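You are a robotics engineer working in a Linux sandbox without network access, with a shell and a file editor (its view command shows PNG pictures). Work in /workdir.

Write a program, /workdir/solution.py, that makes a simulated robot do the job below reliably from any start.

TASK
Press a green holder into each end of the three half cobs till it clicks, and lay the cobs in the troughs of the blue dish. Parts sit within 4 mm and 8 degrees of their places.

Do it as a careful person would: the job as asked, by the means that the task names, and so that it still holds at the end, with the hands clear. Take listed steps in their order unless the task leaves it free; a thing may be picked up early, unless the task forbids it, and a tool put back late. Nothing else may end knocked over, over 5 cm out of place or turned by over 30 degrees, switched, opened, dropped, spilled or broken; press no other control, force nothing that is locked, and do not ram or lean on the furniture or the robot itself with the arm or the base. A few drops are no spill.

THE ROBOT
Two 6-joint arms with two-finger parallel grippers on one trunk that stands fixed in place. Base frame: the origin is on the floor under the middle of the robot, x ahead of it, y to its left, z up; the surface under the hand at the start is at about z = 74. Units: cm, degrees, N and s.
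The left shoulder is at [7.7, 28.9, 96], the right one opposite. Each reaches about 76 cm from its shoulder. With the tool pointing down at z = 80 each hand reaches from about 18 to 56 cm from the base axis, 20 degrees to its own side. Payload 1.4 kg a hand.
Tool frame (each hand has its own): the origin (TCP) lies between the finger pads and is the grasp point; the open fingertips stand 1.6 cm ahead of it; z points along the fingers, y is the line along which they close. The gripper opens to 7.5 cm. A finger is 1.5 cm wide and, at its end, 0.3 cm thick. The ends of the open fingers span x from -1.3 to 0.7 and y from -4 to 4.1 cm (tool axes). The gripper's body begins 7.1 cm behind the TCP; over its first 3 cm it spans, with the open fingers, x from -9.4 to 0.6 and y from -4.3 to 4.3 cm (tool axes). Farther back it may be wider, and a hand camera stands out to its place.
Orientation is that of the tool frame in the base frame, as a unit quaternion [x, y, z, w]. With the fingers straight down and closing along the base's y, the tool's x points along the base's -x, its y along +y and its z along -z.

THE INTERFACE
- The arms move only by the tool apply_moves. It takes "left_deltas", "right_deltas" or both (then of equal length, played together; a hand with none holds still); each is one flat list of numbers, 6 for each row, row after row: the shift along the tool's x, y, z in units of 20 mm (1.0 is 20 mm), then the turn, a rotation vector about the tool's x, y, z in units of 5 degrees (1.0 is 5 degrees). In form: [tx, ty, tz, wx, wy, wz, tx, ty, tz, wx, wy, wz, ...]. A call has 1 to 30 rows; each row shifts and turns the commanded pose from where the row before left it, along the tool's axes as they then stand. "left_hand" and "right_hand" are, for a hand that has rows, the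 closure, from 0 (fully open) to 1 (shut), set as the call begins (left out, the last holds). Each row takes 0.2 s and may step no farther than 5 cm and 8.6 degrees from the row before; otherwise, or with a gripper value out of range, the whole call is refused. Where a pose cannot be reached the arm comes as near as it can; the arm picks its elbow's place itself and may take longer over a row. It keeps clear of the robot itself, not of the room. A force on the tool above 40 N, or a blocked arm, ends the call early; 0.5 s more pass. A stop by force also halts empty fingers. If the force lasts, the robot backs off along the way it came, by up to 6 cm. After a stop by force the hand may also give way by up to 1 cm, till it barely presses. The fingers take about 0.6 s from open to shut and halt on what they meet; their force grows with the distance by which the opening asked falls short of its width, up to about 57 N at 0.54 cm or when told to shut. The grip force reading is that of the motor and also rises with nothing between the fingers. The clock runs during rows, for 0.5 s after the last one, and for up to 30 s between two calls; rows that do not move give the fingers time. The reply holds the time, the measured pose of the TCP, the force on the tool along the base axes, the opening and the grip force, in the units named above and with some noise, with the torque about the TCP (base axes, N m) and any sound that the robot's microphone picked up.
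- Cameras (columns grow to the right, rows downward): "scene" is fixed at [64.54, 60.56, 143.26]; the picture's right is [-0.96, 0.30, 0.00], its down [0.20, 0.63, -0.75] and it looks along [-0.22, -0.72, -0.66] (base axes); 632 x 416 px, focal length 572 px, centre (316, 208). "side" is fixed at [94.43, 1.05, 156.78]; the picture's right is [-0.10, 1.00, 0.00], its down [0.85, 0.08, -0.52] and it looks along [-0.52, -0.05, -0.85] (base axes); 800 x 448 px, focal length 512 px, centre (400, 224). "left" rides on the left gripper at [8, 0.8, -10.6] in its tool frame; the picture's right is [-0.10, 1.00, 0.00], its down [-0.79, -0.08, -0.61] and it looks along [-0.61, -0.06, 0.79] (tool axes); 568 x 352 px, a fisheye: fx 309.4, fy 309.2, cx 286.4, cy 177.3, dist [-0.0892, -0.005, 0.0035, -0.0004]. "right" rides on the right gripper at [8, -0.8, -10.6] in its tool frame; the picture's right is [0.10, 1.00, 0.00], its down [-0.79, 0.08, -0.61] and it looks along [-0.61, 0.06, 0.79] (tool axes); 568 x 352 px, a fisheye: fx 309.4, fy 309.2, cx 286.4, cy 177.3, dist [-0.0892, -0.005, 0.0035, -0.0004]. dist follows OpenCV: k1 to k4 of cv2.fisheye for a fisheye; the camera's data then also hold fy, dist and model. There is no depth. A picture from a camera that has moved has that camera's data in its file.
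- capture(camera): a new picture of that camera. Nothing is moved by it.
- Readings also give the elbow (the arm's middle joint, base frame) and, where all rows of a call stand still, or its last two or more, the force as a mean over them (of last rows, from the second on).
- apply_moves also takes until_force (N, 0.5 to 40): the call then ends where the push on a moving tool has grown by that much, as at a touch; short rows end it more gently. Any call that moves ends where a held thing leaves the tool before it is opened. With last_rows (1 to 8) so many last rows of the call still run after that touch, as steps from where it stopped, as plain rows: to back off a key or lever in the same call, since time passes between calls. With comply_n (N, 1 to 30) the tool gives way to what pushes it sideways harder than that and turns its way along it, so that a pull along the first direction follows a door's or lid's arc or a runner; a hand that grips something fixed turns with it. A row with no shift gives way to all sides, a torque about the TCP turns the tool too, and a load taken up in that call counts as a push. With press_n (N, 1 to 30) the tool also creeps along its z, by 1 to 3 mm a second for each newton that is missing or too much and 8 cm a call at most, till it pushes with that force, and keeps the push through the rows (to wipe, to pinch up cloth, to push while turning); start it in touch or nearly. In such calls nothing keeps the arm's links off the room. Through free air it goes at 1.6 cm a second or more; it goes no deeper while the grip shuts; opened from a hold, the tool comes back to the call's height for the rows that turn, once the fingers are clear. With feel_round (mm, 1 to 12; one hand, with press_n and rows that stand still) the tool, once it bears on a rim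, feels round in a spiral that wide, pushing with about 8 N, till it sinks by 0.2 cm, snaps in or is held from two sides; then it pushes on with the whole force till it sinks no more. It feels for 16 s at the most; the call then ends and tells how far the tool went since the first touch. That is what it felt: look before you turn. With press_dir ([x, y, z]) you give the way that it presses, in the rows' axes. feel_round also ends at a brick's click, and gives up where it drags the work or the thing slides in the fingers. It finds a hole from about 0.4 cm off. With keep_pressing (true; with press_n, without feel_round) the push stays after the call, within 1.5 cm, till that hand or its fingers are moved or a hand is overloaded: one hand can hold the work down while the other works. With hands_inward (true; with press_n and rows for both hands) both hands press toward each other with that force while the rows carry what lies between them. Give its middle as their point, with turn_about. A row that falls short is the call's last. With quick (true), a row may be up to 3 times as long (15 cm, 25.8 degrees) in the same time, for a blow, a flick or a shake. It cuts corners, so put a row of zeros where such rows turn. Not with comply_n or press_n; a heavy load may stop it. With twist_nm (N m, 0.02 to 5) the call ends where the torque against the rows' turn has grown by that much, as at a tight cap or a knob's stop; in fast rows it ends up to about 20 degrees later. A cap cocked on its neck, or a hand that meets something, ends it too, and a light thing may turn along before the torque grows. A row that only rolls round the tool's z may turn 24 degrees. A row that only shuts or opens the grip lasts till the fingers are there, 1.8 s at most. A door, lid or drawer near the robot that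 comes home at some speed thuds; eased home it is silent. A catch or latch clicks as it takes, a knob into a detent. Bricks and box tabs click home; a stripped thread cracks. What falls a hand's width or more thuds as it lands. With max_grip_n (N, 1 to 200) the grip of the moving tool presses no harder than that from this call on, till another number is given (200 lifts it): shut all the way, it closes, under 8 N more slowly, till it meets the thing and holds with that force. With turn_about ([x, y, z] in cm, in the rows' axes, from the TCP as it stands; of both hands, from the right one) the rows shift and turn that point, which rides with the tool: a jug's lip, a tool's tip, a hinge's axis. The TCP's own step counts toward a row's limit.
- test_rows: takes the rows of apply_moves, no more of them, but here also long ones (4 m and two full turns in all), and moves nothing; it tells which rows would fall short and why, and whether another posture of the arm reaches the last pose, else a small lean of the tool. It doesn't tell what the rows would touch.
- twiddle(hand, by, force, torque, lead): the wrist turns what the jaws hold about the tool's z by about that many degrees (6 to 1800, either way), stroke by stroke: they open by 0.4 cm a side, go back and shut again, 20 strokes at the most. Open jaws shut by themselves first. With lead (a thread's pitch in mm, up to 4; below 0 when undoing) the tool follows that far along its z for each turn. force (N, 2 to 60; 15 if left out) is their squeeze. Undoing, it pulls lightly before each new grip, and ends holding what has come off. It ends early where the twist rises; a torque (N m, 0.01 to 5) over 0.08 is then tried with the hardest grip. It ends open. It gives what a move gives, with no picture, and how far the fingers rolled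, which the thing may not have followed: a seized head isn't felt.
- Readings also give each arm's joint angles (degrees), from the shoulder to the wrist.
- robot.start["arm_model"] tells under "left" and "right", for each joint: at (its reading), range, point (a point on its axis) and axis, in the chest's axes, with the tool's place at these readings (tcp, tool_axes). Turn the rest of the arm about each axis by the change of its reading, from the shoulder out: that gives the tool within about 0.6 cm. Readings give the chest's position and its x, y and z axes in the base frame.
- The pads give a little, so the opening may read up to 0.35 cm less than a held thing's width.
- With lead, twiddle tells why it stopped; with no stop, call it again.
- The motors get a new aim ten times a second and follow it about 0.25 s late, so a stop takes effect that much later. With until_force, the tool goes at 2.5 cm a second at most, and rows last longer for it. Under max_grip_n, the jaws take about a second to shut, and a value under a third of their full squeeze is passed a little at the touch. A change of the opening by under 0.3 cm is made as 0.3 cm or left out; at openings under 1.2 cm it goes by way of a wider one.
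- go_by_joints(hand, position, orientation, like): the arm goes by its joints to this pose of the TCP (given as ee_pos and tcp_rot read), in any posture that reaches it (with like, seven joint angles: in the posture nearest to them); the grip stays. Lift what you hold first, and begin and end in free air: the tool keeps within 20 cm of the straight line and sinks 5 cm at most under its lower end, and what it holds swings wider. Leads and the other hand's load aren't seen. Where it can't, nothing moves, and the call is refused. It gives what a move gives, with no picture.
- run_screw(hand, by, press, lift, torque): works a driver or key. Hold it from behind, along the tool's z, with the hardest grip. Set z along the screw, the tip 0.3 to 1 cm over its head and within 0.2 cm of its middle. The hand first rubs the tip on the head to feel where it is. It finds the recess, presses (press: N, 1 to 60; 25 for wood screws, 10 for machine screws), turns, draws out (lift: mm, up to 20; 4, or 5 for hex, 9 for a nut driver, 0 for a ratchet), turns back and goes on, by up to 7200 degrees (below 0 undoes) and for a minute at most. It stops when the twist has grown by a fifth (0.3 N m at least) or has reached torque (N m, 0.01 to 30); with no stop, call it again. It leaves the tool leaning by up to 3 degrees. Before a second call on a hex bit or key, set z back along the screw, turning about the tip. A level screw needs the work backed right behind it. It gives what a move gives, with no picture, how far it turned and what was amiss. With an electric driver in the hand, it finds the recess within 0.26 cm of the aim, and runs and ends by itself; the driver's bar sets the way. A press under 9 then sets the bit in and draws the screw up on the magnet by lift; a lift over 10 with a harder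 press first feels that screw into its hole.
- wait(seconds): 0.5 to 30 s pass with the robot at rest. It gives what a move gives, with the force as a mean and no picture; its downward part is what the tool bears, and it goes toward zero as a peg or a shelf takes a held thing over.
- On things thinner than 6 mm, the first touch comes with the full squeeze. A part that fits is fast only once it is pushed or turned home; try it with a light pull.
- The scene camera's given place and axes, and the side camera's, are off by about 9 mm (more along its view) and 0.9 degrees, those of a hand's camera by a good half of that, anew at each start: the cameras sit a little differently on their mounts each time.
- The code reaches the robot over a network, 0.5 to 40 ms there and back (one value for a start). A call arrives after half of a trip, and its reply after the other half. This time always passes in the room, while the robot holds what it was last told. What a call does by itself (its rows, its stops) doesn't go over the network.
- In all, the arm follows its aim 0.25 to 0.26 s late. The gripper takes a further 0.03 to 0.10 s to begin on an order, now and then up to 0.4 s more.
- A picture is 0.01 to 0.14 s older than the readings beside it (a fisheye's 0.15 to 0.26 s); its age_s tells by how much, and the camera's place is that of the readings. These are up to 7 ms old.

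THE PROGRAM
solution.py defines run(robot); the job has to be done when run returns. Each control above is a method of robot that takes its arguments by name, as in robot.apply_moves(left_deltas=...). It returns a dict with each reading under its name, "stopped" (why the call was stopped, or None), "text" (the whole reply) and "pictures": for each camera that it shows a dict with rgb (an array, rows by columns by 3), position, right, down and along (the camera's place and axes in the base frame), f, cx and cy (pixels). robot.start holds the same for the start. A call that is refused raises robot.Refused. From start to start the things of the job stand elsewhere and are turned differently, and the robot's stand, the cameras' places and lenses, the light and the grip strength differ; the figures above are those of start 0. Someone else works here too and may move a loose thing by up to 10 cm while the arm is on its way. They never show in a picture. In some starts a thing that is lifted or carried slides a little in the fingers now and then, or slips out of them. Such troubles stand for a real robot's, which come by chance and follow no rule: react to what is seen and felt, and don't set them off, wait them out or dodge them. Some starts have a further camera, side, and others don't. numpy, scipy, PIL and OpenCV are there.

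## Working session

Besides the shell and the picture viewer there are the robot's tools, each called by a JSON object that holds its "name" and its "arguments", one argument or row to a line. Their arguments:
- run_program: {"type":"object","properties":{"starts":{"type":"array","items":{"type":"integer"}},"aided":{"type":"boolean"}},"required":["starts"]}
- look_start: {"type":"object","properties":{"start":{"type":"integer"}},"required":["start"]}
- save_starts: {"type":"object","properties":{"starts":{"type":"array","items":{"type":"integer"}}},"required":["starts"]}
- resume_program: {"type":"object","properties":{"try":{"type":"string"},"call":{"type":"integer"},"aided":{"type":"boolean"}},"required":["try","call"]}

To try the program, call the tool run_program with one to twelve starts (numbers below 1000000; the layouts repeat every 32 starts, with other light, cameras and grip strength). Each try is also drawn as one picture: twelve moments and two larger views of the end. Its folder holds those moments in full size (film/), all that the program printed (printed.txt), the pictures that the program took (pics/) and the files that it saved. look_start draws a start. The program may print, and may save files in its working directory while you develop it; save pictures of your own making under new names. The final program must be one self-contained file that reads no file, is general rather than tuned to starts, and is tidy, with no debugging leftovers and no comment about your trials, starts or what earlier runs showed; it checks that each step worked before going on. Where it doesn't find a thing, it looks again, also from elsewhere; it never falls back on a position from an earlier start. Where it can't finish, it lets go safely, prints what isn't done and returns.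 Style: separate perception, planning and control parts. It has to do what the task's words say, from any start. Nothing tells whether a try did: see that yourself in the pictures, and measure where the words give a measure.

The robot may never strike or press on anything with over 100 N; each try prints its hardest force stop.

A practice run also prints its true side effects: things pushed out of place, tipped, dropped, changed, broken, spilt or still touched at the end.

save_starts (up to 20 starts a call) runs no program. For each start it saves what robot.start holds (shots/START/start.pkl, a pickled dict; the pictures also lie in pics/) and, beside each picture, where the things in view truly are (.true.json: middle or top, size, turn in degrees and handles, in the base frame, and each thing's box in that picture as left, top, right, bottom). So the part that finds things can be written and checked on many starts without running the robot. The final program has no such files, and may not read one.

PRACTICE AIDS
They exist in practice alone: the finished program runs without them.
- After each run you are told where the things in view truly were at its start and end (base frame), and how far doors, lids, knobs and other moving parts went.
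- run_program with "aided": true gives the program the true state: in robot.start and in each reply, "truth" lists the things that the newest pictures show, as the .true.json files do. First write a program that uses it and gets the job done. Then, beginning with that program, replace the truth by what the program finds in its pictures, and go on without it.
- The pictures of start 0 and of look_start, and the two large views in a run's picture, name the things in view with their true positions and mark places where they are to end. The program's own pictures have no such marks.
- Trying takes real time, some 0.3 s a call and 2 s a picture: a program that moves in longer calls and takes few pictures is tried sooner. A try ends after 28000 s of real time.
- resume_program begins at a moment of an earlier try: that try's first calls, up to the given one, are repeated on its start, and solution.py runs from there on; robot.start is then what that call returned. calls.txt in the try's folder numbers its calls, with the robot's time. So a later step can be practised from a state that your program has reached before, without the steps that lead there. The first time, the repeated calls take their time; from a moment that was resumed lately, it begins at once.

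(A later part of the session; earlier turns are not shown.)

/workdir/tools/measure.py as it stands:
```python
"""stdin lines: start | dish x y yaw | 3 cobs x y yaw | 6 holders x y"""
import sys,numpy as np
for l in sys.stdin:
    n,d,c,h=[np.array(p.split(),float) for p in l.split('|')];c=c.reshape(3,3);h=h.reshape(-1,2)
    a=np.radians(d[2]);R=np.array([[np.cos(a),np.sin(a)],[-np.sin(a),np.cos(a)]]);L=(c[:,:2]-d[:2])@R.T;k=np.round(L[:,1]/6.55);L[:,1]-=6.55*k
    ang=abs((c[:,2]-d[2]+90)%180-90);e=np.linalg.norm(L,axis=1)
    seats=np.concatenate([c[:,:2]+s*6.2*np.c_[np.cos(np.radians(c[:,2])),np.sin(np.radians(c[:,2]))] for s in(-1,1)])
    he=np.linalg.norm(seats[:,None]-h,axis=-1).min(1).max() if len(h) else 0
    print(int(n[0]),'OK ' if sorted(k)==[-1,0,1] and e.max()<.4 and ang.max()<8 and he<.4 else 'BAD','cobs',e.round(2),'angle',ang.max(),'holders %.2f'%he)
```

{"name": "run_program", "arguments": {
  "starts": [3094,3095,3096,3097,3098,3099,3100,3101,3102,3103],
  "aided": false
}}

```text
start 3094: the program ran to its end; ended at 776 s after 474 calls; force stops 0; side effects: none; picture: runs/048_start3094/film.png
truly, at the start (base frame, cm): corn dish middle [46.3, 39.0, 75.0], turned -90.0 degrees; half corn cob middle [28.9, 53.7, 76.2], turned 163.0 degrees; half corn cob middle [28.6, 41.1, 76.2], turned -109.0 degrees; half corn cob middle [29.5, 19.9, 76.2], turned -167.0 degrees; corn holder middle [40.1, 60.5, 74.9], turned -54.0 degrees; corn holder middle [50.2, 52.9, 74.9], turned 9.0 degrees; corn holder middle [53.4, 63.0, 74.9], turned -107.0 degrees; corn holder middle [46.5, 28.2, 74.9], turned 20.0 degrees; corn holder middle [48.6, 12.0, 74.9], turned 77.0 degrees; corn holder middle [50.5, 20.6, 74.9], turned 75.0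 degrees; hooked bamboo piece middle [29.3, -4.5, 75.0], turned -86.0 degrees; crooked bamboo piece middle [33.3, 4.4, 75.0], turned 0.0 degrees; tee bamboo piece middle [39.8, -5.8, 75.0], turned -2.0 degrees; long bamboo piece middle [32.1, -14.8, 75.0], turned -87.0 degrees; zigzag bamboo piece middle [45.8, 3.5, 75.0], turned -88.0 degrees; thick bamboo piece middle [51.3, -5.8, 75.0], turned 86.0 degrees
truly, at the end (base frame, cm): corn dish middle [46.3, 39.0, 75.0], turned -90.0 degrees; half corn cob middle [46.4, 38.9, 76.9], turned -90.0 degrees; half corn cob middle [53.0, 38.9, 76.9], turned -90.0 degrees; half corn cob middle [39.8, 39.0, 77.0], turned -90.0 degrees; corn holder middle [39.8, 32.8, 76.9], turned -180.0 degrees; corn holder middle [46.4, 45.1, 76.9], turned 180.0 degrees; corn holder middle [39.8, 45.2, 77.0], turned 0.0 degrees; corn holder middle [53.0, 32.7, 76.9], turned -180.0 degrees; corn holder middle [53.0, 45.1, 76.9], turned -180.0 degrees; corn holder middle [46.4, 32.7, 76.9], turned -180.0 degrees; square bamboo piece middle [31.0, -28.2, 75.0], turned -82.0 degrees; stepped bamboo piece middle [38.8, -36.2, 75.0], turned -93.0 degrees; long bamboo piece middle [32.1, -14.8, 75.0], turned -87.0 degrees; iron frame middle [46.5, -21.0, 74.9], turned -90.0 degrees; notched bamboo piece middle [50.8, -36.2, 75.0], turned 3.0 degrees; hooked bamboo piece middle [29.3, -4.5, 75.0], turned -86.0 degrees
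Done.

start 3095: the program ran to its end; ended at 801 s after 502 calls; force stops 0; side effects: none; picture: runs/048_start3095/film.png
truly, at the start (base frame, cm): corn dish middle [53.7, -10.6, 75.0], turned -134.0 degrees; half corn cob middle [53.6, 12.2, 76.2], turned -150.0 degrees; half corn cob middle [39.7, 1.3, 76.2], turned 47.0 degrees; half corn cob middle [28.1, -10.6, 76.2], turned 141.0 degrees; corn holder middle [65.7, 5.7, 74.9], turned -146.0 degrees; corn holder middle [65.4, -4.7, 74.9], turned -43.0 degrees; corn holder middle [73.4, -0.6, 74.9], turned -171.0 degrees; corn holder middle [41.1, -16.0, 74.9], turned -18.0 degrees; corn holder middle [33.7, -21.7, 74.9], turned 27.0 degrees; corn holder middle [48.1, -25.5, 74.9], turned 92.0 degrees; crooked bamboo piece middle [19.6, -27.5, 75.0], turned -45.0 degrees; zigzag bamboo piece middle [27.8, -37.0, 75.0], turned -133.0 degrees; tee bamboo piece middle [17.0, -39.3, 75.0], turned -47.0 degrees; thick bamboo piece middle [25.1, -47.4, 75.0], turned 41.0 degrees; leaflet middle [69.1, -28.1, 87.3], turned -135.0 degrees; iron frame middle [11.0, -54.8, 74.9], turned -135.0 degrees
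truly, at the end (base frame, cm): corn dish middle [53.7, -10.6, 75.0], turned -134.0 degrees; half corn cob middle [48.9, -6.1, 76.9], turned 46.0 degrees; half corn cob middle [53.6, -10.5, 76.9], turned 46.0 degrees; half corn cob middle [58.5, -15.2, 76.9], turned 46.0 degrees; corn holder middle [49.3, -15.0, 76.9], turned -44.0 degrees; corn holder middle [62.8, -10.7, 76.9], turned -44.0 degrees; corn holder middle [53.2, -1.6, 76.9], turned -44.0 degrees; corn holder middle [57.9, -6.1, 76.9], turned -44.0 degrees; corn holder middle [54.2, -19.7, 76.9], turned -44.0 degrees; corn holder middle [44.6, -10.6, 76.9], turned 136.0 degrees; zigzag bamboo piece middle [27.8, -37.0, 75.0], turned -133.0 degrees; crooked bamboo piece middle [19.6, -27.5, 75.0], turned -45.0 degrees; tee bamboo piece middle [17.0, -39.3, 75.0], turned -47.0 degrees; thick bamboo piece middle [25.1, -47.4, 75.0], turned 41.0 degrees; leaflet middle [69.1, -28.1, 87.3], turned -135.0 degrees; iron frame middle [11.0, -54.8, 74.9], turned -135.0 degrees
Done.

start 3096: the program ran to its end; ended at 798 s after 499 calls; force stops 0; side effects: none; picture: runs/048_start3096/film.png
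truly, at the start (base frame, cm): corn dish middle [53.4, -5.3, 75.0], turned -137.0 degrees; half corn cob middle [49.8, 18.3, 76.2], turned -19.0 degrees; half corn cob middle [39.4, 2.1, 76.2], turned -136.0 degrees; half corn cob middle [25.3, -8.4, 76.2], turned 149.0 degrees; corn holder middle [67.5, 13.0, 74.9], turned -144.0 degrees; corn holder middle [57.8, 8.7, 74.9], turned -50.0 degrees; corn holder middle [70.5, 3.5, 74.9], turned -136.0 degrees; corn holder middle [38.9, -11.1, 74.9], turned 2.0 degrees; corn holder middle [29.5, -18.3, 74.9], turned 30.0 degrees; corn holder middle [44.4, -17.8, 74.9], turned 70.0 degrees; crooked bamboo piece middle [19.6, -20.4, 75.0], turned -45.0 degrees; zigzag bamboo piece middle [27.8, -29.9, 75.0], turned -133.0 degrees; tee bamboo piece middle [17.0, -32.2, 75.0], turned -47.0 degrees; hooked bamboo piece middle [10.5, -23.9, 75.0], turned -131.0 degrees; thick bamboo piece middle [25.1, -40.4, 75.0], turned 41.0 degrees; iron frame middle [11.0, -47.7, 74.9], turned -135.0 degrees
truly, at the end (base frame, cm): corn dish middle [53.4, -5.3, 75.0], turned -137.0 degrees; half corn cob middle [53.1, -5.4, 76.9], turned 43.0 degrees; half corn cob middle [57.8, -10.2, 76.9], turned -137.0 degrees; half corn cob middle [48.8, -0.6, 76.9], turned 43.0 degrees; corn holder middle [62.3, -6.0, 76.9], turned 133.0 degrees; corn holder middle [53.2, -14.5, 76.9], turned -47.0 degrees; corn holder middle [57.7, -1.2, 76.9], turned 133.0 degrees; corn holder middle [48.6, -9.7, 76.9], turned -47.0 degrees; corn holder middle [53.4, 3.7, 76.9], turned -47.0 degrees; corn holder middle [44.3, -4.9, 76.9], turned 134.0 degrees; zigzag bamboo piece middle [27.8, -29.9, 75.0], turned -133.0 degrees; thick bamboo piece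 middle [25.1, -40.4, 75.0], turned 41.0 degrees; crooked bamboo piece middle [19.6, -20.4, 75.0], turned -45.0 degrees; tee bamboo piece middle [17.0, -32.2, 75.0], turned -47.0 degrees; hooked bamboo piece middle [10.5, -23.9, 75.0], turned -131.0 degrees; iron frame middle [11.0, -47.7, 74.9], turned -135.0 degrees
Trouble: a holder is not where it was
Done.

start 3097: the program ran to its end; ended at 931 s after 602 calls; force stops 0; side effects: none; picture: runs/048_start3097/film.png
truly, at the start (base frame, cm): corn dish middle [55.4, -0.9, 75.0], turned -139.0 degrees; half corn cob middle [58.3, 25.3, 76.2], turned -160.0 degrees; half corn cob middle [44.0, 13.3, 76.2], turned -140.0 degrees; half corn cob middle [30.8, -1.8, 76.2], turned 9.0 degrees; corn holder middle [70.5, 14.4, 74.9], turned -111.0 degrees; corn holder middle [63.2, 13.1, 74.9], turned -53.0 degrees; corn holder middle [67.3, 6.3, 74.9], turned -167.0 degrees; corn holder middle [42.8, -9.1, 74.9], turned -19.0 degrees; corn holder middle [34.8, -17.7, 74.9], turned 5.0 degrees; corn holder middle [48.6, -12.6, 74.9], turned 53.0 degrees; crooked bamboo piece middle [23.1, -16.9, 75.0], turned -45.0 degrees; zigzag bamboo piece middle [31.3, -26.4, 75.0], turned -133.0 degrees; tee bamboo piece middle [20.5, -28.7, 75.0], turned -47.0 degrees; hooked bamboo piece middle [14.0, -20.4, 75.0], turned -131.0 degrees; thick bamboo piece middle [28.6, -36.8, 75.0], turned 41.0 degrees; long bamboo piece middle [8.7, -29.6, 75.0], turned -132.0 degrees
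truly, at the end (base frame, cm): corn dish middle [55.4, -0.9, 75.0], turned -139.0 degrees; half corn cob middle [59.7, -5.9, 76.9], turned -139.0 degrees; half corn cob middle [50.9, 3.9, 77.0], turned -139.0 degrees; half corn cob middle [55.3, -0.8, 77.0], turned -139.0 degrees; corn holder middle [60.0, 3.2, 77.0], turned 132.0 degrees; corn holder middle [55.0, -10.0, 76.9], turned -49.0 degrees; corn holder middle [64.4, -1.9, 76.9], turned 131.0 degrees; corn holder middle [46.2, -0.1, 77.0], turned 131.0 degrees; corn holder middle [55.7, 8.0, 77.0], turned 131.0 degrees; corn holder middle [50.6, -4.9, 77.0], turned -49.0 degrees; zigzag bamboo piece middle [31.3, -26.4, 75.0], turned -133.0 degrees; thick bamboo piece middle [28.6, -36.8, 75.0], turned 41.0 degrees; tee bamboo piece middle [20.5, -28.7, 75.0], turned -47.0 degrees; crooked bamboo piece middle [23.1, -16.9, 75.0], turned -45.0 degrees; hooked bamboo piece middle [14.0, -20.4, 75.0], turned -131.0 degrees; leaflet middle [30.2, -59.9, 87.3], turned -135.0 degrees
Trouble: stopped in row 5 (left hand): the held thing left the tool; the commanded pose is now the measured one
Done.

start 3098: the program ran to its end; ended at 1018 s after 633 calls; force stops 0; side effects: none; picture: runs/048_start3098/film.png
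truly, at the start (base frame, cm): corn dish middle [60.7, 3.5, 75.0], turned -140.0 degrees; half corn cob middle [61.7, 26.1, 76.2], turned -155.0 degrees; half corn cob middle [48.4, 18.4, 76.2], turned -148.0 degrees; half corn cob middle [34.1, -2.4, 76.2], turned 44.0 degrees; corn holder middle [73.5, 22.1, 74.9], turned -102.0 degrees; corn holder middle [69.1, 16.1, 74.9], turned -24.0 degrees; corn holder middle [75.2, 9.8, 74.9], turned -146.0 degrees; corn holder middle [47.4, -5.4, 74.9], turned -30.0 degrees; corn holder middle [43.4, -19.8, 74.9], turned -5.0 degrees; corn holder middle [57.7, -10.9, 74.9], turned 88.0 degrees; crooked bamboo piece middle [26.7, -13.4, 75.0], turned -45.0 degrees; zigzag bamboo piece middle [34.9, -22.8, 75.0], turned -133.0 degrees; tee bamboo piece middle [24.0, -25.2, 75.0], turned -47.0 degrees; hooked bamboo piece middle [17.5, -16.8, 75.0], turned -131.0 degrees; thick bamboo piece middle [32.2, -33.3, 75.0], turned 41.0 degrees; long bamboo piece middle [12.2, -26.1, 75.0], turned -132.0 degrees
truly, at the end (base frame, cm): corn dish middle [60.6, 3.5, 75.0], turned -140.0 degrees; half corn cob middle [64.9, -1.4, 76.9], turned -140.0 degrees; half corn cob middle [60.6, 3.4, 77.0], turned -140.0 degrees; half corn cob middle [56.5, 8.6, 77.0], turned 40.0 degrees; corn holder middle [55.9, -0.6, 76.9], turned 130.0 degrees; corn holder middle [69.7, 2.6, 76.9], turned 130.0 degrees; corn holder middle [65.4, 7.4, 76.9], turned -50.0 degrees; corn holder middle [51.8, 4.6, 77.0], turned 130.0 degrees; corn holder middle [61.3, 12.6, 77.0], turned -50.0 degrees; corn holder middle [60.2, -5.4, 76.9], turned -50.0 degrees; thick bamboo piece middle [32.2, -33.3, 75.0], turned 41.0 degrees; zigzag bamboo piece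 middle [34.9, -22.8, 75.0], turned -133.0 degrees; tee bamboo piece middle [24.0, -25.2, 75.0], turned -47.0 degrees; crooked bamboo piece middle [26.7, -13.4, 75.0], turned -45.0 degrees; leaflet middle [33.7, -56.3, 87.3], turned -135.0 degrees; iron frame middle [18.0, -40.7, 74.9], turned -135.0 degrees
Trouble: a cob is not where it was
Trouble: the holder did not click in
Done.

start 3099: the program ran to its end; ended at 741 s after 459 calls; force stops 0; side effects: none; picture: runs/048_start3099/film.png
truly, at the start (base frame, cm): corn dish middle [57.3, 1.6, 75.0], turned -144.0 degrees; half corn cob middle [56.5, 23.7, 76.2], turned -48.0 degrees; half corn cob middle [43.7, 12.3, 76.2], turned -150.0 degrees; half corn cob middle [32.0, -4.6, 76.2], turned -159.0 degrees; corn holder middle [70.9, 14.9, 74.9], turned -140.0 degrees; corn holder middle [63.2, 12.0, 74.9], turned -45.0 degrees; corn holder middle [65.3, 17.1, 74.9], turned 180.0 degrees; corn holder middle [51.8, -12.6, 74.9], turned -46.0 degrees; corn holder middle [37.8, -20.6, 74.9], turned 54.0 degrees; corn holder middle [43.2, -6.4, 74.9], turned 85.0 degrees; crooked bamboo piece middle [23.1, -16.9, 75.0], turned -45.0 degrees; zigzag bamboo piece middle [31.3, -26.4, 75.0], turned -133.0 degrees; tee bamboo piece middle [20.5, -28.7, 75.0], turned -47.0 degrees; hooked bamboo piece middle [14.0, -20.4, 75.0], turned -131.0 degrees; thick bamboo piece middle [28.6, -36.8, 75.0], turned 41.0 degrees; leaflet middle [71.6, -16.9, 87.3], turned -135.0 degrees
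truly, at the end (base frame, cm): corn dish middle [57.3, 1.5, 75.0], turned -144.0 degrees; half corn cob middle [57.3, 1.6, 76.9], turned 36.0 degrees; half corn cob middle [61.2, -3.7, 77.0], turned -144.0 degrees; half corn cob middle [53.4, 6.8, 76.9], turned -144.0 degrees; corn holder middle [62.3, 5.2, 76.9], turned 125.0 degrees; corn holder middle [48.4, 3.2, 76.9], turned 126.0 degrees; corn holder middle [66.2, -0.1, 77.0], turned 126.0 degrees; corn holder middle [58.5, 10.4, 76.9], turned -54.0 degrees; corn holder middle [52.2, -2.0, 76.9], turned -54.0 degrees; corn holder middle [56.1, -7.3, 77.0], turned -54.0 degrees; zigzag bamboo piece middle [31.3, -26.4, 75.0], turned -133.0 degrees; thick bamboo piece middle [28.6, -36.8, 75.0], turned 41.0 degrees; tee bamboo piece middle [20.5, -28.7, 75.0], turned -47.0 degrees; crooked bamboo piece middle [23.1, -16.9, 75.0], turned -45.0 degrees; hooked bamboo piece middle [14.0, -20.4, 75.0], turned -131.0 degrees; leaflet middle [30.2, -59.9, 87.3], turned -135.0 degrees
Done.

start 3100: the program ran to its end; ended at 803 s after 504 calls; force stops 0; side effects: none; picture: runs/048_start3100/film.png
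truly, at the start (base frame, cm): corn dish middle [56.2, -1.3, 75.0], turned -129.0 degrees; half corn cob middle [57.1, 22.3, 76.2], turned 107.0 degrees; half corn cob middle [44.5, 13.3, 76.2], turned -128.0 degrees; half corn cob middle [31.3, -3.7, 76.2], turned 35.0 degrees; corn holder middle [69.5, 18.1, 74.9], turned -114.0 degrees; corn holder middle [64.2, 6.4, 74.9], turned -52.0 degrees; corn holder middle [74.8, 12.9, 74.9], turned -140.0 degrees; corn holder middle [45.9, -9.9, 74.9], turned -5.0 degrees; corn holder middle [39.6, -15.4, 74.9], turned 44.0 degrees; corn holder middle [45.3, -22.0, 74.9], turned 91.0 degrees; crooked bamboo piece middle [23.1, -16.9, 75.0], turned -45.0 degrees; zigzag bamboo piece middle [31.3, -26.4, 75.0], turned -133.0 degrees; hooked bamboo piece middle [14.0, -20.4, 75.0], turned -131.0 degrees; tee bamboo piece middle [20.5, -28.7, 75.0], turned -47.0 degrees; thick bamboo piece middle [28.6, -36.8, 75.0], turned 41.0 degrees; long bamboo piece middle [8.7, -29.6, 75.0], turned -132.0 degrees
truly, at the end (base frame, cm): corn dish middle [56.2, -1.3, 75.0], turned -129.0 degrees; half corn cob middle [51.0, 2.9, 77.0], turned -129.0 degrees; half corn cob middle [61.3, -5.5, 76.9], turned -129.0 degrees; half corn cob middle [56.3, -1.3, 77.0], turned 51.0 degrees; corn holder middle [65.2, -0.6, 76.9], turned 141.0 degrees; corn holder middle [57.4, -10.3, 76.9], turned -39.0 degrees; corn holder middle [60.2, 3.5, 77.0], turned -39.0 degrees; corn holder middle [47.1, -2.0, 77.0], turned 141.0 degrees; corn holder middle [52.4, -6.2, 77.0], turned -39.0 degrees; corn holder middle [54.9, 7.8, 77.0], turned -39.0 degrees; zigzag bamboo piece middle [31.3, -26.4, 75.0], turned -133.0 degrees; thick bamboo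 piece middle [28.6, -36.8, 75.0], turned 41.0 degrees; tee bamboo piece middle [20.5, -28.7, 75.0], turned -47.0 degrees; crooked bamboo piece middle [23.1, -16.9, 75.0], turned -45.0 degrees; hooked bamboo piece middle [14.0, -20.4, 75.0], turned -131.0 degrees; leaflet middle [30.2, -59.9, 87.3], turned -135.0 degrees
Done.

start 3101: the program ran to its end; ended at 773 s after 478 calls; force stops 0; side effects: none; picture: runs/048_start3101/film.png
truly, at the start (base frame, cm): corn dish middle [54.9, -3.3, 75.0], turned -138.0 degrees; half corn cob middle [52.0, 20.3, 76.2], turned 66.0 degrees; half corn cob middle [42.3, 8.1, 76.2], turned -118.0 degrees; half corn cob middle [25.2, -6.3, 76.2], turned -90.0 degrees; corn holder middle [58.2, 13.3, 74.9], turned -145.0 degrees; corn holder middle [60.5, 6.3, 74.9], turned -47.0 degrees; corn holder middle [70.9, 7.0, 74.9], turned -121.0 degrees; corn holder middle [45.8, -14.4, 74.9], turned -27.0 degrees; corn holder middle [34.0, -14.7, 74.9], turned 15.0 degrees; corn holder middle [42.4, -20.1, 74.9], turned 61.0 degrees; crooked bamboo piece middle [19.6, -20.4, 75.0], turned -45.0 degrees; zigzag bamboo piece middle [27.8, -29.9, 75.0], turned -133.0 degrees; tee bamboo piece middle [17.0, -32.2, 75.0], turned -47.0 degrees; thick bamboo piece middle [25.1, -40.4, 75.0], turned 41.0 degrees; leaflet middle [69.1, -21.0, 87.3], turned -135.0 degrees
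truly, at the end (base frame, cm): corn dish middle [54.9, -3.3, 75.0], turned -138.0 degrees; half corn cob middle [50.3, 1.6, 77.0], turned 42.0 degrees; half corn cob middle [59.4, -8.1, 76.9], turned -138.0 degrees; half corn cob middle [54.9, -3.4, 77.0], turned -138.0 degrees; corn holder middle [64.0, -4.0, 76.9], turned -48.0 degrees; corn holder middle [54.8, -12.3, 76.9], turned -48.0 degrees; corn holder middle [50.3, -7.5, 76.9], turned -48.0 degrees; corn holder middle [45.7, -2.6, 77.0], turned 132.0 degrees; corn holder middle [59.5, 0.8, 76.9], turned 132.0 degrees; corn holder middle [54.9, 5.8, 77.0], turned -48.0 degrees; zigzag bamboo piece middle [27.8, -29.9, 75.0], turned -133.0 degrees; thick bamboo piece middle [25.1, -40.4, 75.0], turned 41.0 degrees; tee bamboo piece middle [17.0, -32.2, 75.0], turned -47.0 degrees; crooked bamboo piece middle [19.6, -20.4, 75.0], turned -45.0 degrees; iron frame middle [11.0, -47.7, 74.9], turned -135.0 degrees; leaflet middle [26.6, -63.4, 87.3], turned -135.0 degrees
Done.

start 3102: the program ran to its end; ended at 732 s after 461 calls; force stops 0; side effects: none; picture: runs/048_start3102/film.png
truly, at the start (base frame, cm): corn dish middle [51.3, -3.0, 75.0], turned -133.0 degrees; half corn cob middle [51.8, 18.4, 76.2], turned -112.0 degrees; half corn cob middle [34.6, 5.6, 76.2], turned -141.0 degrees; half corn cob middle [26.1, -9.1, 76.2], turned -55.0 degrees; corn holder middle [61.5, 16.8, 74.9], turned -128.0 degrees; corn holder middle [58.8, 9.5, 74.9], turned -47.0 degrees; corn holder middle [65.7, 6.6, 74.9], turned -158.0 degrees; corn holder middle [43.1, -13.7, 74.9], turned 22.0 degrees; corn holder middle [36.9, -10.9, 74.9], turned 56.0 degrees; corn holder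 middle [42.9, -26.9, 74.9], turned 53.0 degrees; crooked bamboo piece middle [19.6, -20.4, 75.0], turned -45.0 degrees; zigzag bamboo piece middle [27.8, -29.9, 75.0], turned -133.0 degrees; tee bamboo piece middle [17.0, -32.2, 75.0], turned -47.0 degrees; thick bamboo piece middle [25.1, -40.4, 75.0], turned 41.0 degrees; leaflet middle [69.4, -19.8, 87.3], turned -135.0 degrees
truly, at the end (base frame, cm): corn dish middle [51.3, -3.0, 75.0], turned -133.0 degrees; half corn cob middle [56.1, -7.6, 76.9], turned -133.0 degrees; half corn cob middle [46.5, 1.3, 76.9], turned 47.0 degrees; half corn cob middle [51.3, -3.1, 76.9], turned -133.0 degrees; corn holder middle [55.5, 1.4, 76.9], turned -43.0 degrees; corn holder middle [60.3, -3.1, 76.9], turned 137.0 degrees; corn holder middle [47.1, -7.7, 76.9], turned -43.0 degrees; corn holder middle [50.7, 5.9, 76.9], turned -43.0 degrees; corn holder middle [51.8, -12.1, 76.9], turned -43.0 degrees; corn holder middle [42.2, -3.2, 76.9], turned 137.0 degrees; zigzag bamboo piece middle [27.8, -29.9, 75.0], turned -133.0 degrees; thick bamboo piece middle [25.1, -40.4, 75.0], turned 41.0 degrees; tee bamboo piece middle [17.0, -32.2, 75.0], turned -47.0 degrees; crooked bamboo piece middle [19.6, -20.4, 75.0], turned -45.0 degrees; iron frame middle [11.0, -47.7, 74.9], turned -135.0 degrees; leaflet middle [26.6, -63.4, 87.3], turned -135.0 degrees
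Trouble: a cob is not where it was
Done.

start 3103: the program ran to its end; ended at 860 s after 538 calls; force stops 0; side effects: none; picture: runs/048_start3103/film.png
truly, at the start (base frame, cm): corn dish middle [40.5, 43.1, 75.0], turned -90.0 degrees; half corn cob middle [25.3, 58.2, 76.2], turned -93.0 degrees; half corn cob middle [22.4, 42.7, 76.2], turned 119.0 degrees; half corn cob middle [25.0, 23.3, 76.2], turned 165.0 degrees; corn holder middle [40.0, 62.0, 74.9], turned -64.0 degrees; corn holder middle [33.6, 55.9, 74.9], turned 5.0 degrees; corn holder middle [45.9, 63.6, 74.9], turned -93.0 degrees; corn holder middle [36.0, 30.2, 74.9], turned 25.0 degrees; corn holder middle [39.8, 15.8, 74.9], turned 66.0 degrees; corn holder middle [47.0, 17.4, 74.9], turned 121.0 degrees; crooked bamboo piece middle [28.3, 4.4, 75.0], turned 0.0 degrees; hooked bamboo piece middle [24.3, -4.5, 75.0], turned -86.0 degrees; tee bamboo piece middle [34.8, -5.8, 75.0], turned -2.0 degrees; zigzag bamboo piece middle [40.8, 3.5, 75.0], turned -88.0 degrees; long bamboo piece middle [27.1, -14.8, 75.0], turned -87.0 degrees; thick bamboo piece middle [46.3, -5.8, 75.0], turned 86.0 degrees
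truly, at the end (base frame, cm): corn dish middle [40.5, 43.1, 75.0], turned -90.0 degrees; half corn cob middle [47.2, 43.1, 76.9], turned -90.0 degrees; half corn cob middle [34.0, 43.3, 76.9], turned -90.0 degrees; half corn cob middle [40.5, 43.0, 76.9], turned -91.0 degrees; corn holder middle [34.0, 37.1, 76.9], turned 180.0 degrees; corn holder middle [40.6, 49.2, 76.9], turned -1.0 degrees; corn holder middle [34.1, 49.5, 76.9], turned 180.0 degrees; corn holder middle [40.4, 36.8, 76.9], turned 179.0 degrees; corn holder middle [47.2, 36.9, 76.9], turned -180.0 degrees; corn holder middle [47.1, 49.3, 76.9], turned -180.0 degrees; stepped bamboo piece middle [33.8, -36.2, 75.0], turned -93.0 degrees; square bamboo piece middle [26.0, -28.2, 75.0], turned -82.0 degrees; iron frame middle [41.5, -21.0, 74.9], turned -90.0 degrees; notched bamboo piece middle [45.8, -36.2, 75.0], turned 3.0 degrees; long bamboo piece middle [27.1, -14.8, 75.0], turned -87.0 degrees; tee bamboo piece middle [34.8, -5.8, 75.0], turned -2.0 degrees
Done.
```

```bash
cd /workdir && md5sum solution.py && cat > /tmp/m48.txt <<'EOF'
3094|46.3 39.0 -90|46.4 38.9 -90 53.0 38.9 -90 39.8 39.0 -90|39.8 32.8 46.4 45.1 39.8 45.2 53.0 32.7 53.0 45.1 46.4 32.7
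3095|53.7 -10.6 -134|48.9 -6.1 46 53.6 -10.5 46 58.5 -15.2 46|49.3 -15.0 62.8 -10.7 53.2 -1.6 57.9 -6.1 54.2 -19.7 44.6 -10.6
3096|53.4 -5.3 -137|53.1 -5.4 43 57.8 -10.2 -137 48.8 -0.6 43|62.3 -6.0 53.2 -14.5 57.7 -1.2 48.6 -9.7 53.4 3.7 44.3 -4.9
3097|55.4 -0.9 -139|59.7 -5.9 -139 50.9 3.9 -139 55.3 -0.8 -139|60.0 3.2 55.0 -10.0 64.4 -1.9 46.2 -0.1 55.7 8.0 50.6 -4.9
3098|60.6 3.5 -140|64.9 -1.4 -140 60.6 3.4 -140 56.5 8.6 40|55.9 -0.6 69.7 2.6 65.4 7.4 51.8 4.6 61.3 12.6 60.2 -5.4
3099|57.3 1.5 -144|57.3 1.6 36 61.2 -3.7 -144 53.4 6.8 -144|62.3 5.2 48.4 3.2 66.2 -0.1 58.5 10.4 52.2 -2.0 56.1 -7.3
3100|56.2 -1.3 -129|51.0 2.9 -129 61.3 -5.5 -129 56.3 -1.3 51|65.2 -0.6 57.4 -10.3 60.2 3.5 47.1 -2.0 52.4 -6.2 54.9 7.8
3101|54.9 -3.3 -138|50.3 1.6 42 59.4 -8.1 -138 54.9 -3.4 -138|64.0 -4.0 54.8 -12.3 50.3 -7.5 45.7 -2.6 59.5 0.8 54.9 5.8
3102|51.3 -3.0 -133|56.1 -7.6 -133 46.5 1.3 47 51.3 -3.1 -133|55.5 1.4 60.3 -3.1 47.1 -7.7 50.7 5.9 51.8 -12.1 42.2 -3.2
3103|40.5 43.1 -90|47.2 43.1 -90 34.0 43.3 -90 40.5 43.0 -91|34.0 37.1 40.6 49.2 34.1 49.5 40.4 36.8 47.2 36.9 47.1 49.3
EOF
python3 tools/measure.py < /tmp/m48.txt; echo; for d in runs/046_* runs/047_* runs/048_*; do echo "$d: $(tr '\n' '|' < $d/printed.txt | cut -c1-400)"; done
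```

```text
80b1da54639424a131f4481cc889294a  solution.py
3094 OK  cobs [0.14 0.18 0.05] angle 0.0 holders 0.00
3095 OK  cobs [0.1  0.14 0.1 ] angle 0.0 holders 0.06
3096 OK  cobs [0.32 0.13 0.16] angle 0.0 holders 0.10
3097 OK  cobs [0.06 0.25 0.14] angle 0.0 holders 0.13
3098 OK  cobs [0.15 0.1  0.14] angle 0.0 holders 0.05
3099 OK  cobs [0.1  0.11 0.05] angle 0.0 holders 0.10
3100 OK  cobs [0.13 0.08 0.1 ] angle 0.0 holders 0.08
3101 OK  cobs [0.22 0.14 0.1 ] angle 0.0 holders 0.05
3102 OK  cobs [0.13 0.17 0.1 ] angle 0.0 holders 0.08
3103 OK  cobs [0.15 0.21 0.1 ] angle 1.0 holders 0.10

runs/046_start3072: Trouble: out of reach, approached as far as the arm can: row 7 (row 7: the arm would meet the other arm; short by 0.4 cm and 1.0 degrees)|Done.|
runs/046_start3073: Trouble: stopped in row 5 (right hand): the held thing left the tool; the commanded pose is now the measured one|Trouble: stopped in row 8 (right hand): the held thing left the tool; the commanded pose is now the measured one|Done.|
runs/046_start3074: Trouble: stopped in row 9 (right hand): the held thing left the tool; the commanded pose is now the measured one|Done.|
runs/046_start3075: Trouble: stopped in row 6 (left hand): the held thing left the tool; the commanded pose is now the measured one|Trouble: stopped in row 6 (left hand): the held thing left the tool; the commanded pose is now the measured one|Done.|
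runs/046_start3076: Done.|
runs/046_start3077: Done.|
runs/046_start3078: Trouble: stopped in row 4 (left hand): the held thing left the tool; the commanded pose is now the measured one|Done.|
runs/046_start3079: Done.|
runs/046_start3080: Done.|
runs/046_start3081: Trouble: a holder is not where it was|Done.|
runs/046_start3082: Done.|
runs/046_start3083: Done.|
runs/047_start3084: Trouble: something is in the way of the left hand|Done.|
runs/047_start3085: Done.|
runs/047_start3086: Trouble: stopped in row 1 (left hand): the held thing left the tool; the commanded pose is now the measured one|Done.|
runs/047_start3087: Trouble: a holder is not where it was|Done.|
runs/047_start3088: Done.|
runs/047_start3089: Trouble: stopped in row 9 (left hand): the held thing left the tool; the commanded pose is now the measured one|Done.|
runs/047_start3090: Done.|
runs/047_start3091: Trouble: stopped in row 9 (right hand): the held thing left the tool; the commanded pose is now the measured one|Done.|
runs/047_start3092: Trouble: stopped in row 16 (left hand): the held thing left the tool; the commanded pose is now the measured one|Done.|
runs/047_start3093: Done.|
runs/048_start3094: Done.|
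runs/048_start3095: Done.|
runs/048_start3096: Trouble: a holder is not where it was|Done.|
runs/048_start3097: Trouble: stopped in row 5 (left hand): the held thing left the tool; the commanded pose is now the measured one|Done.|
runs/048_start3098: Trouble: a cob is not where it was|Trouble: the holder did not click in|Done.|
runs/048_start3099: Done.|
runs/048_start3100: Done.|
runs/048_start3101: Done.|
runs/048_start3102: Trouble: a cob is not where it was|Done.|
runs/048_start3103: Done.|
```

View /workdir/runs/048_start3098/film.png

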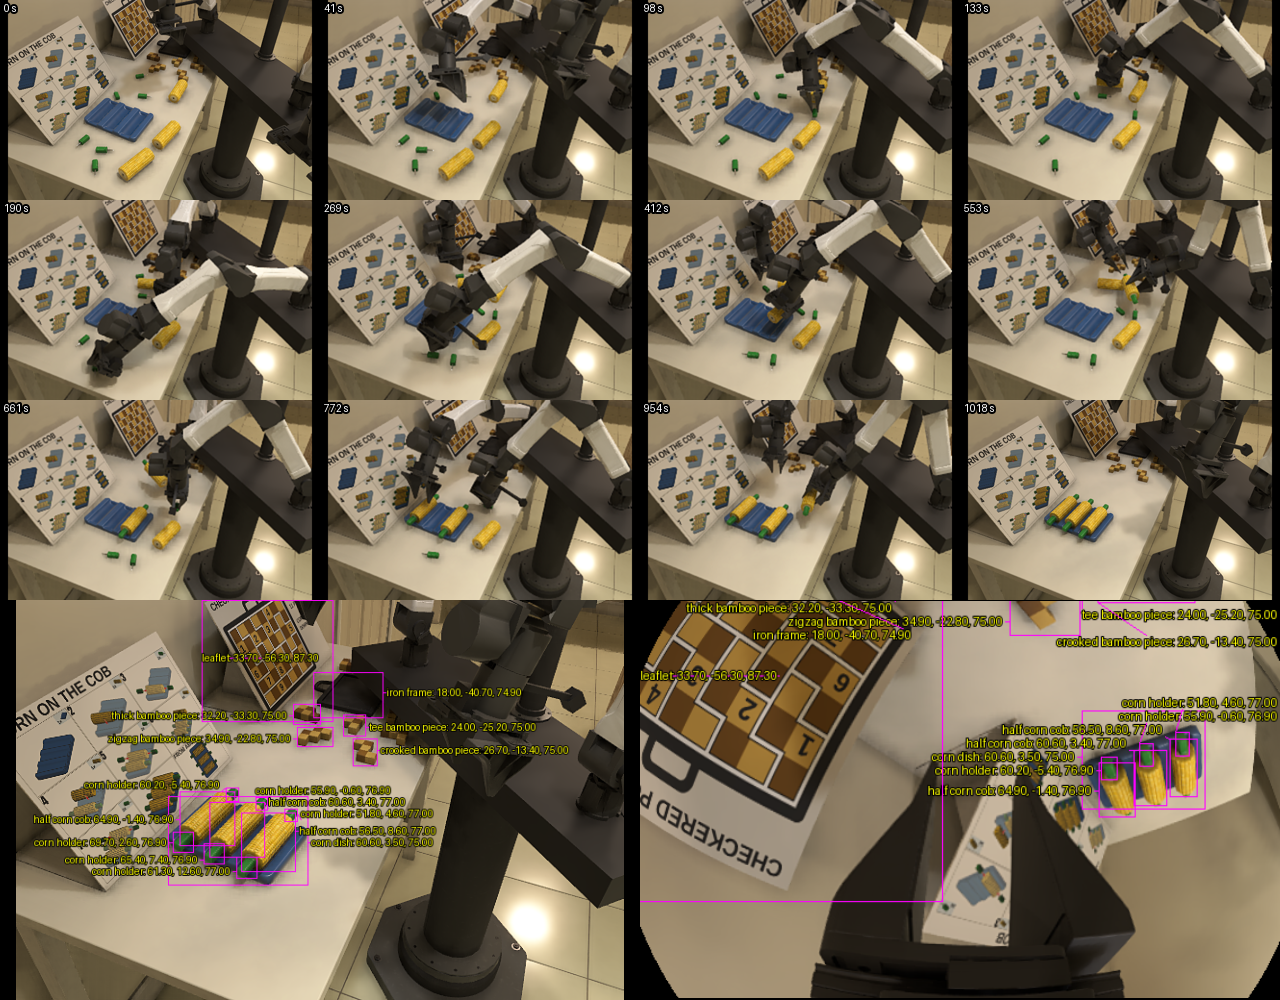

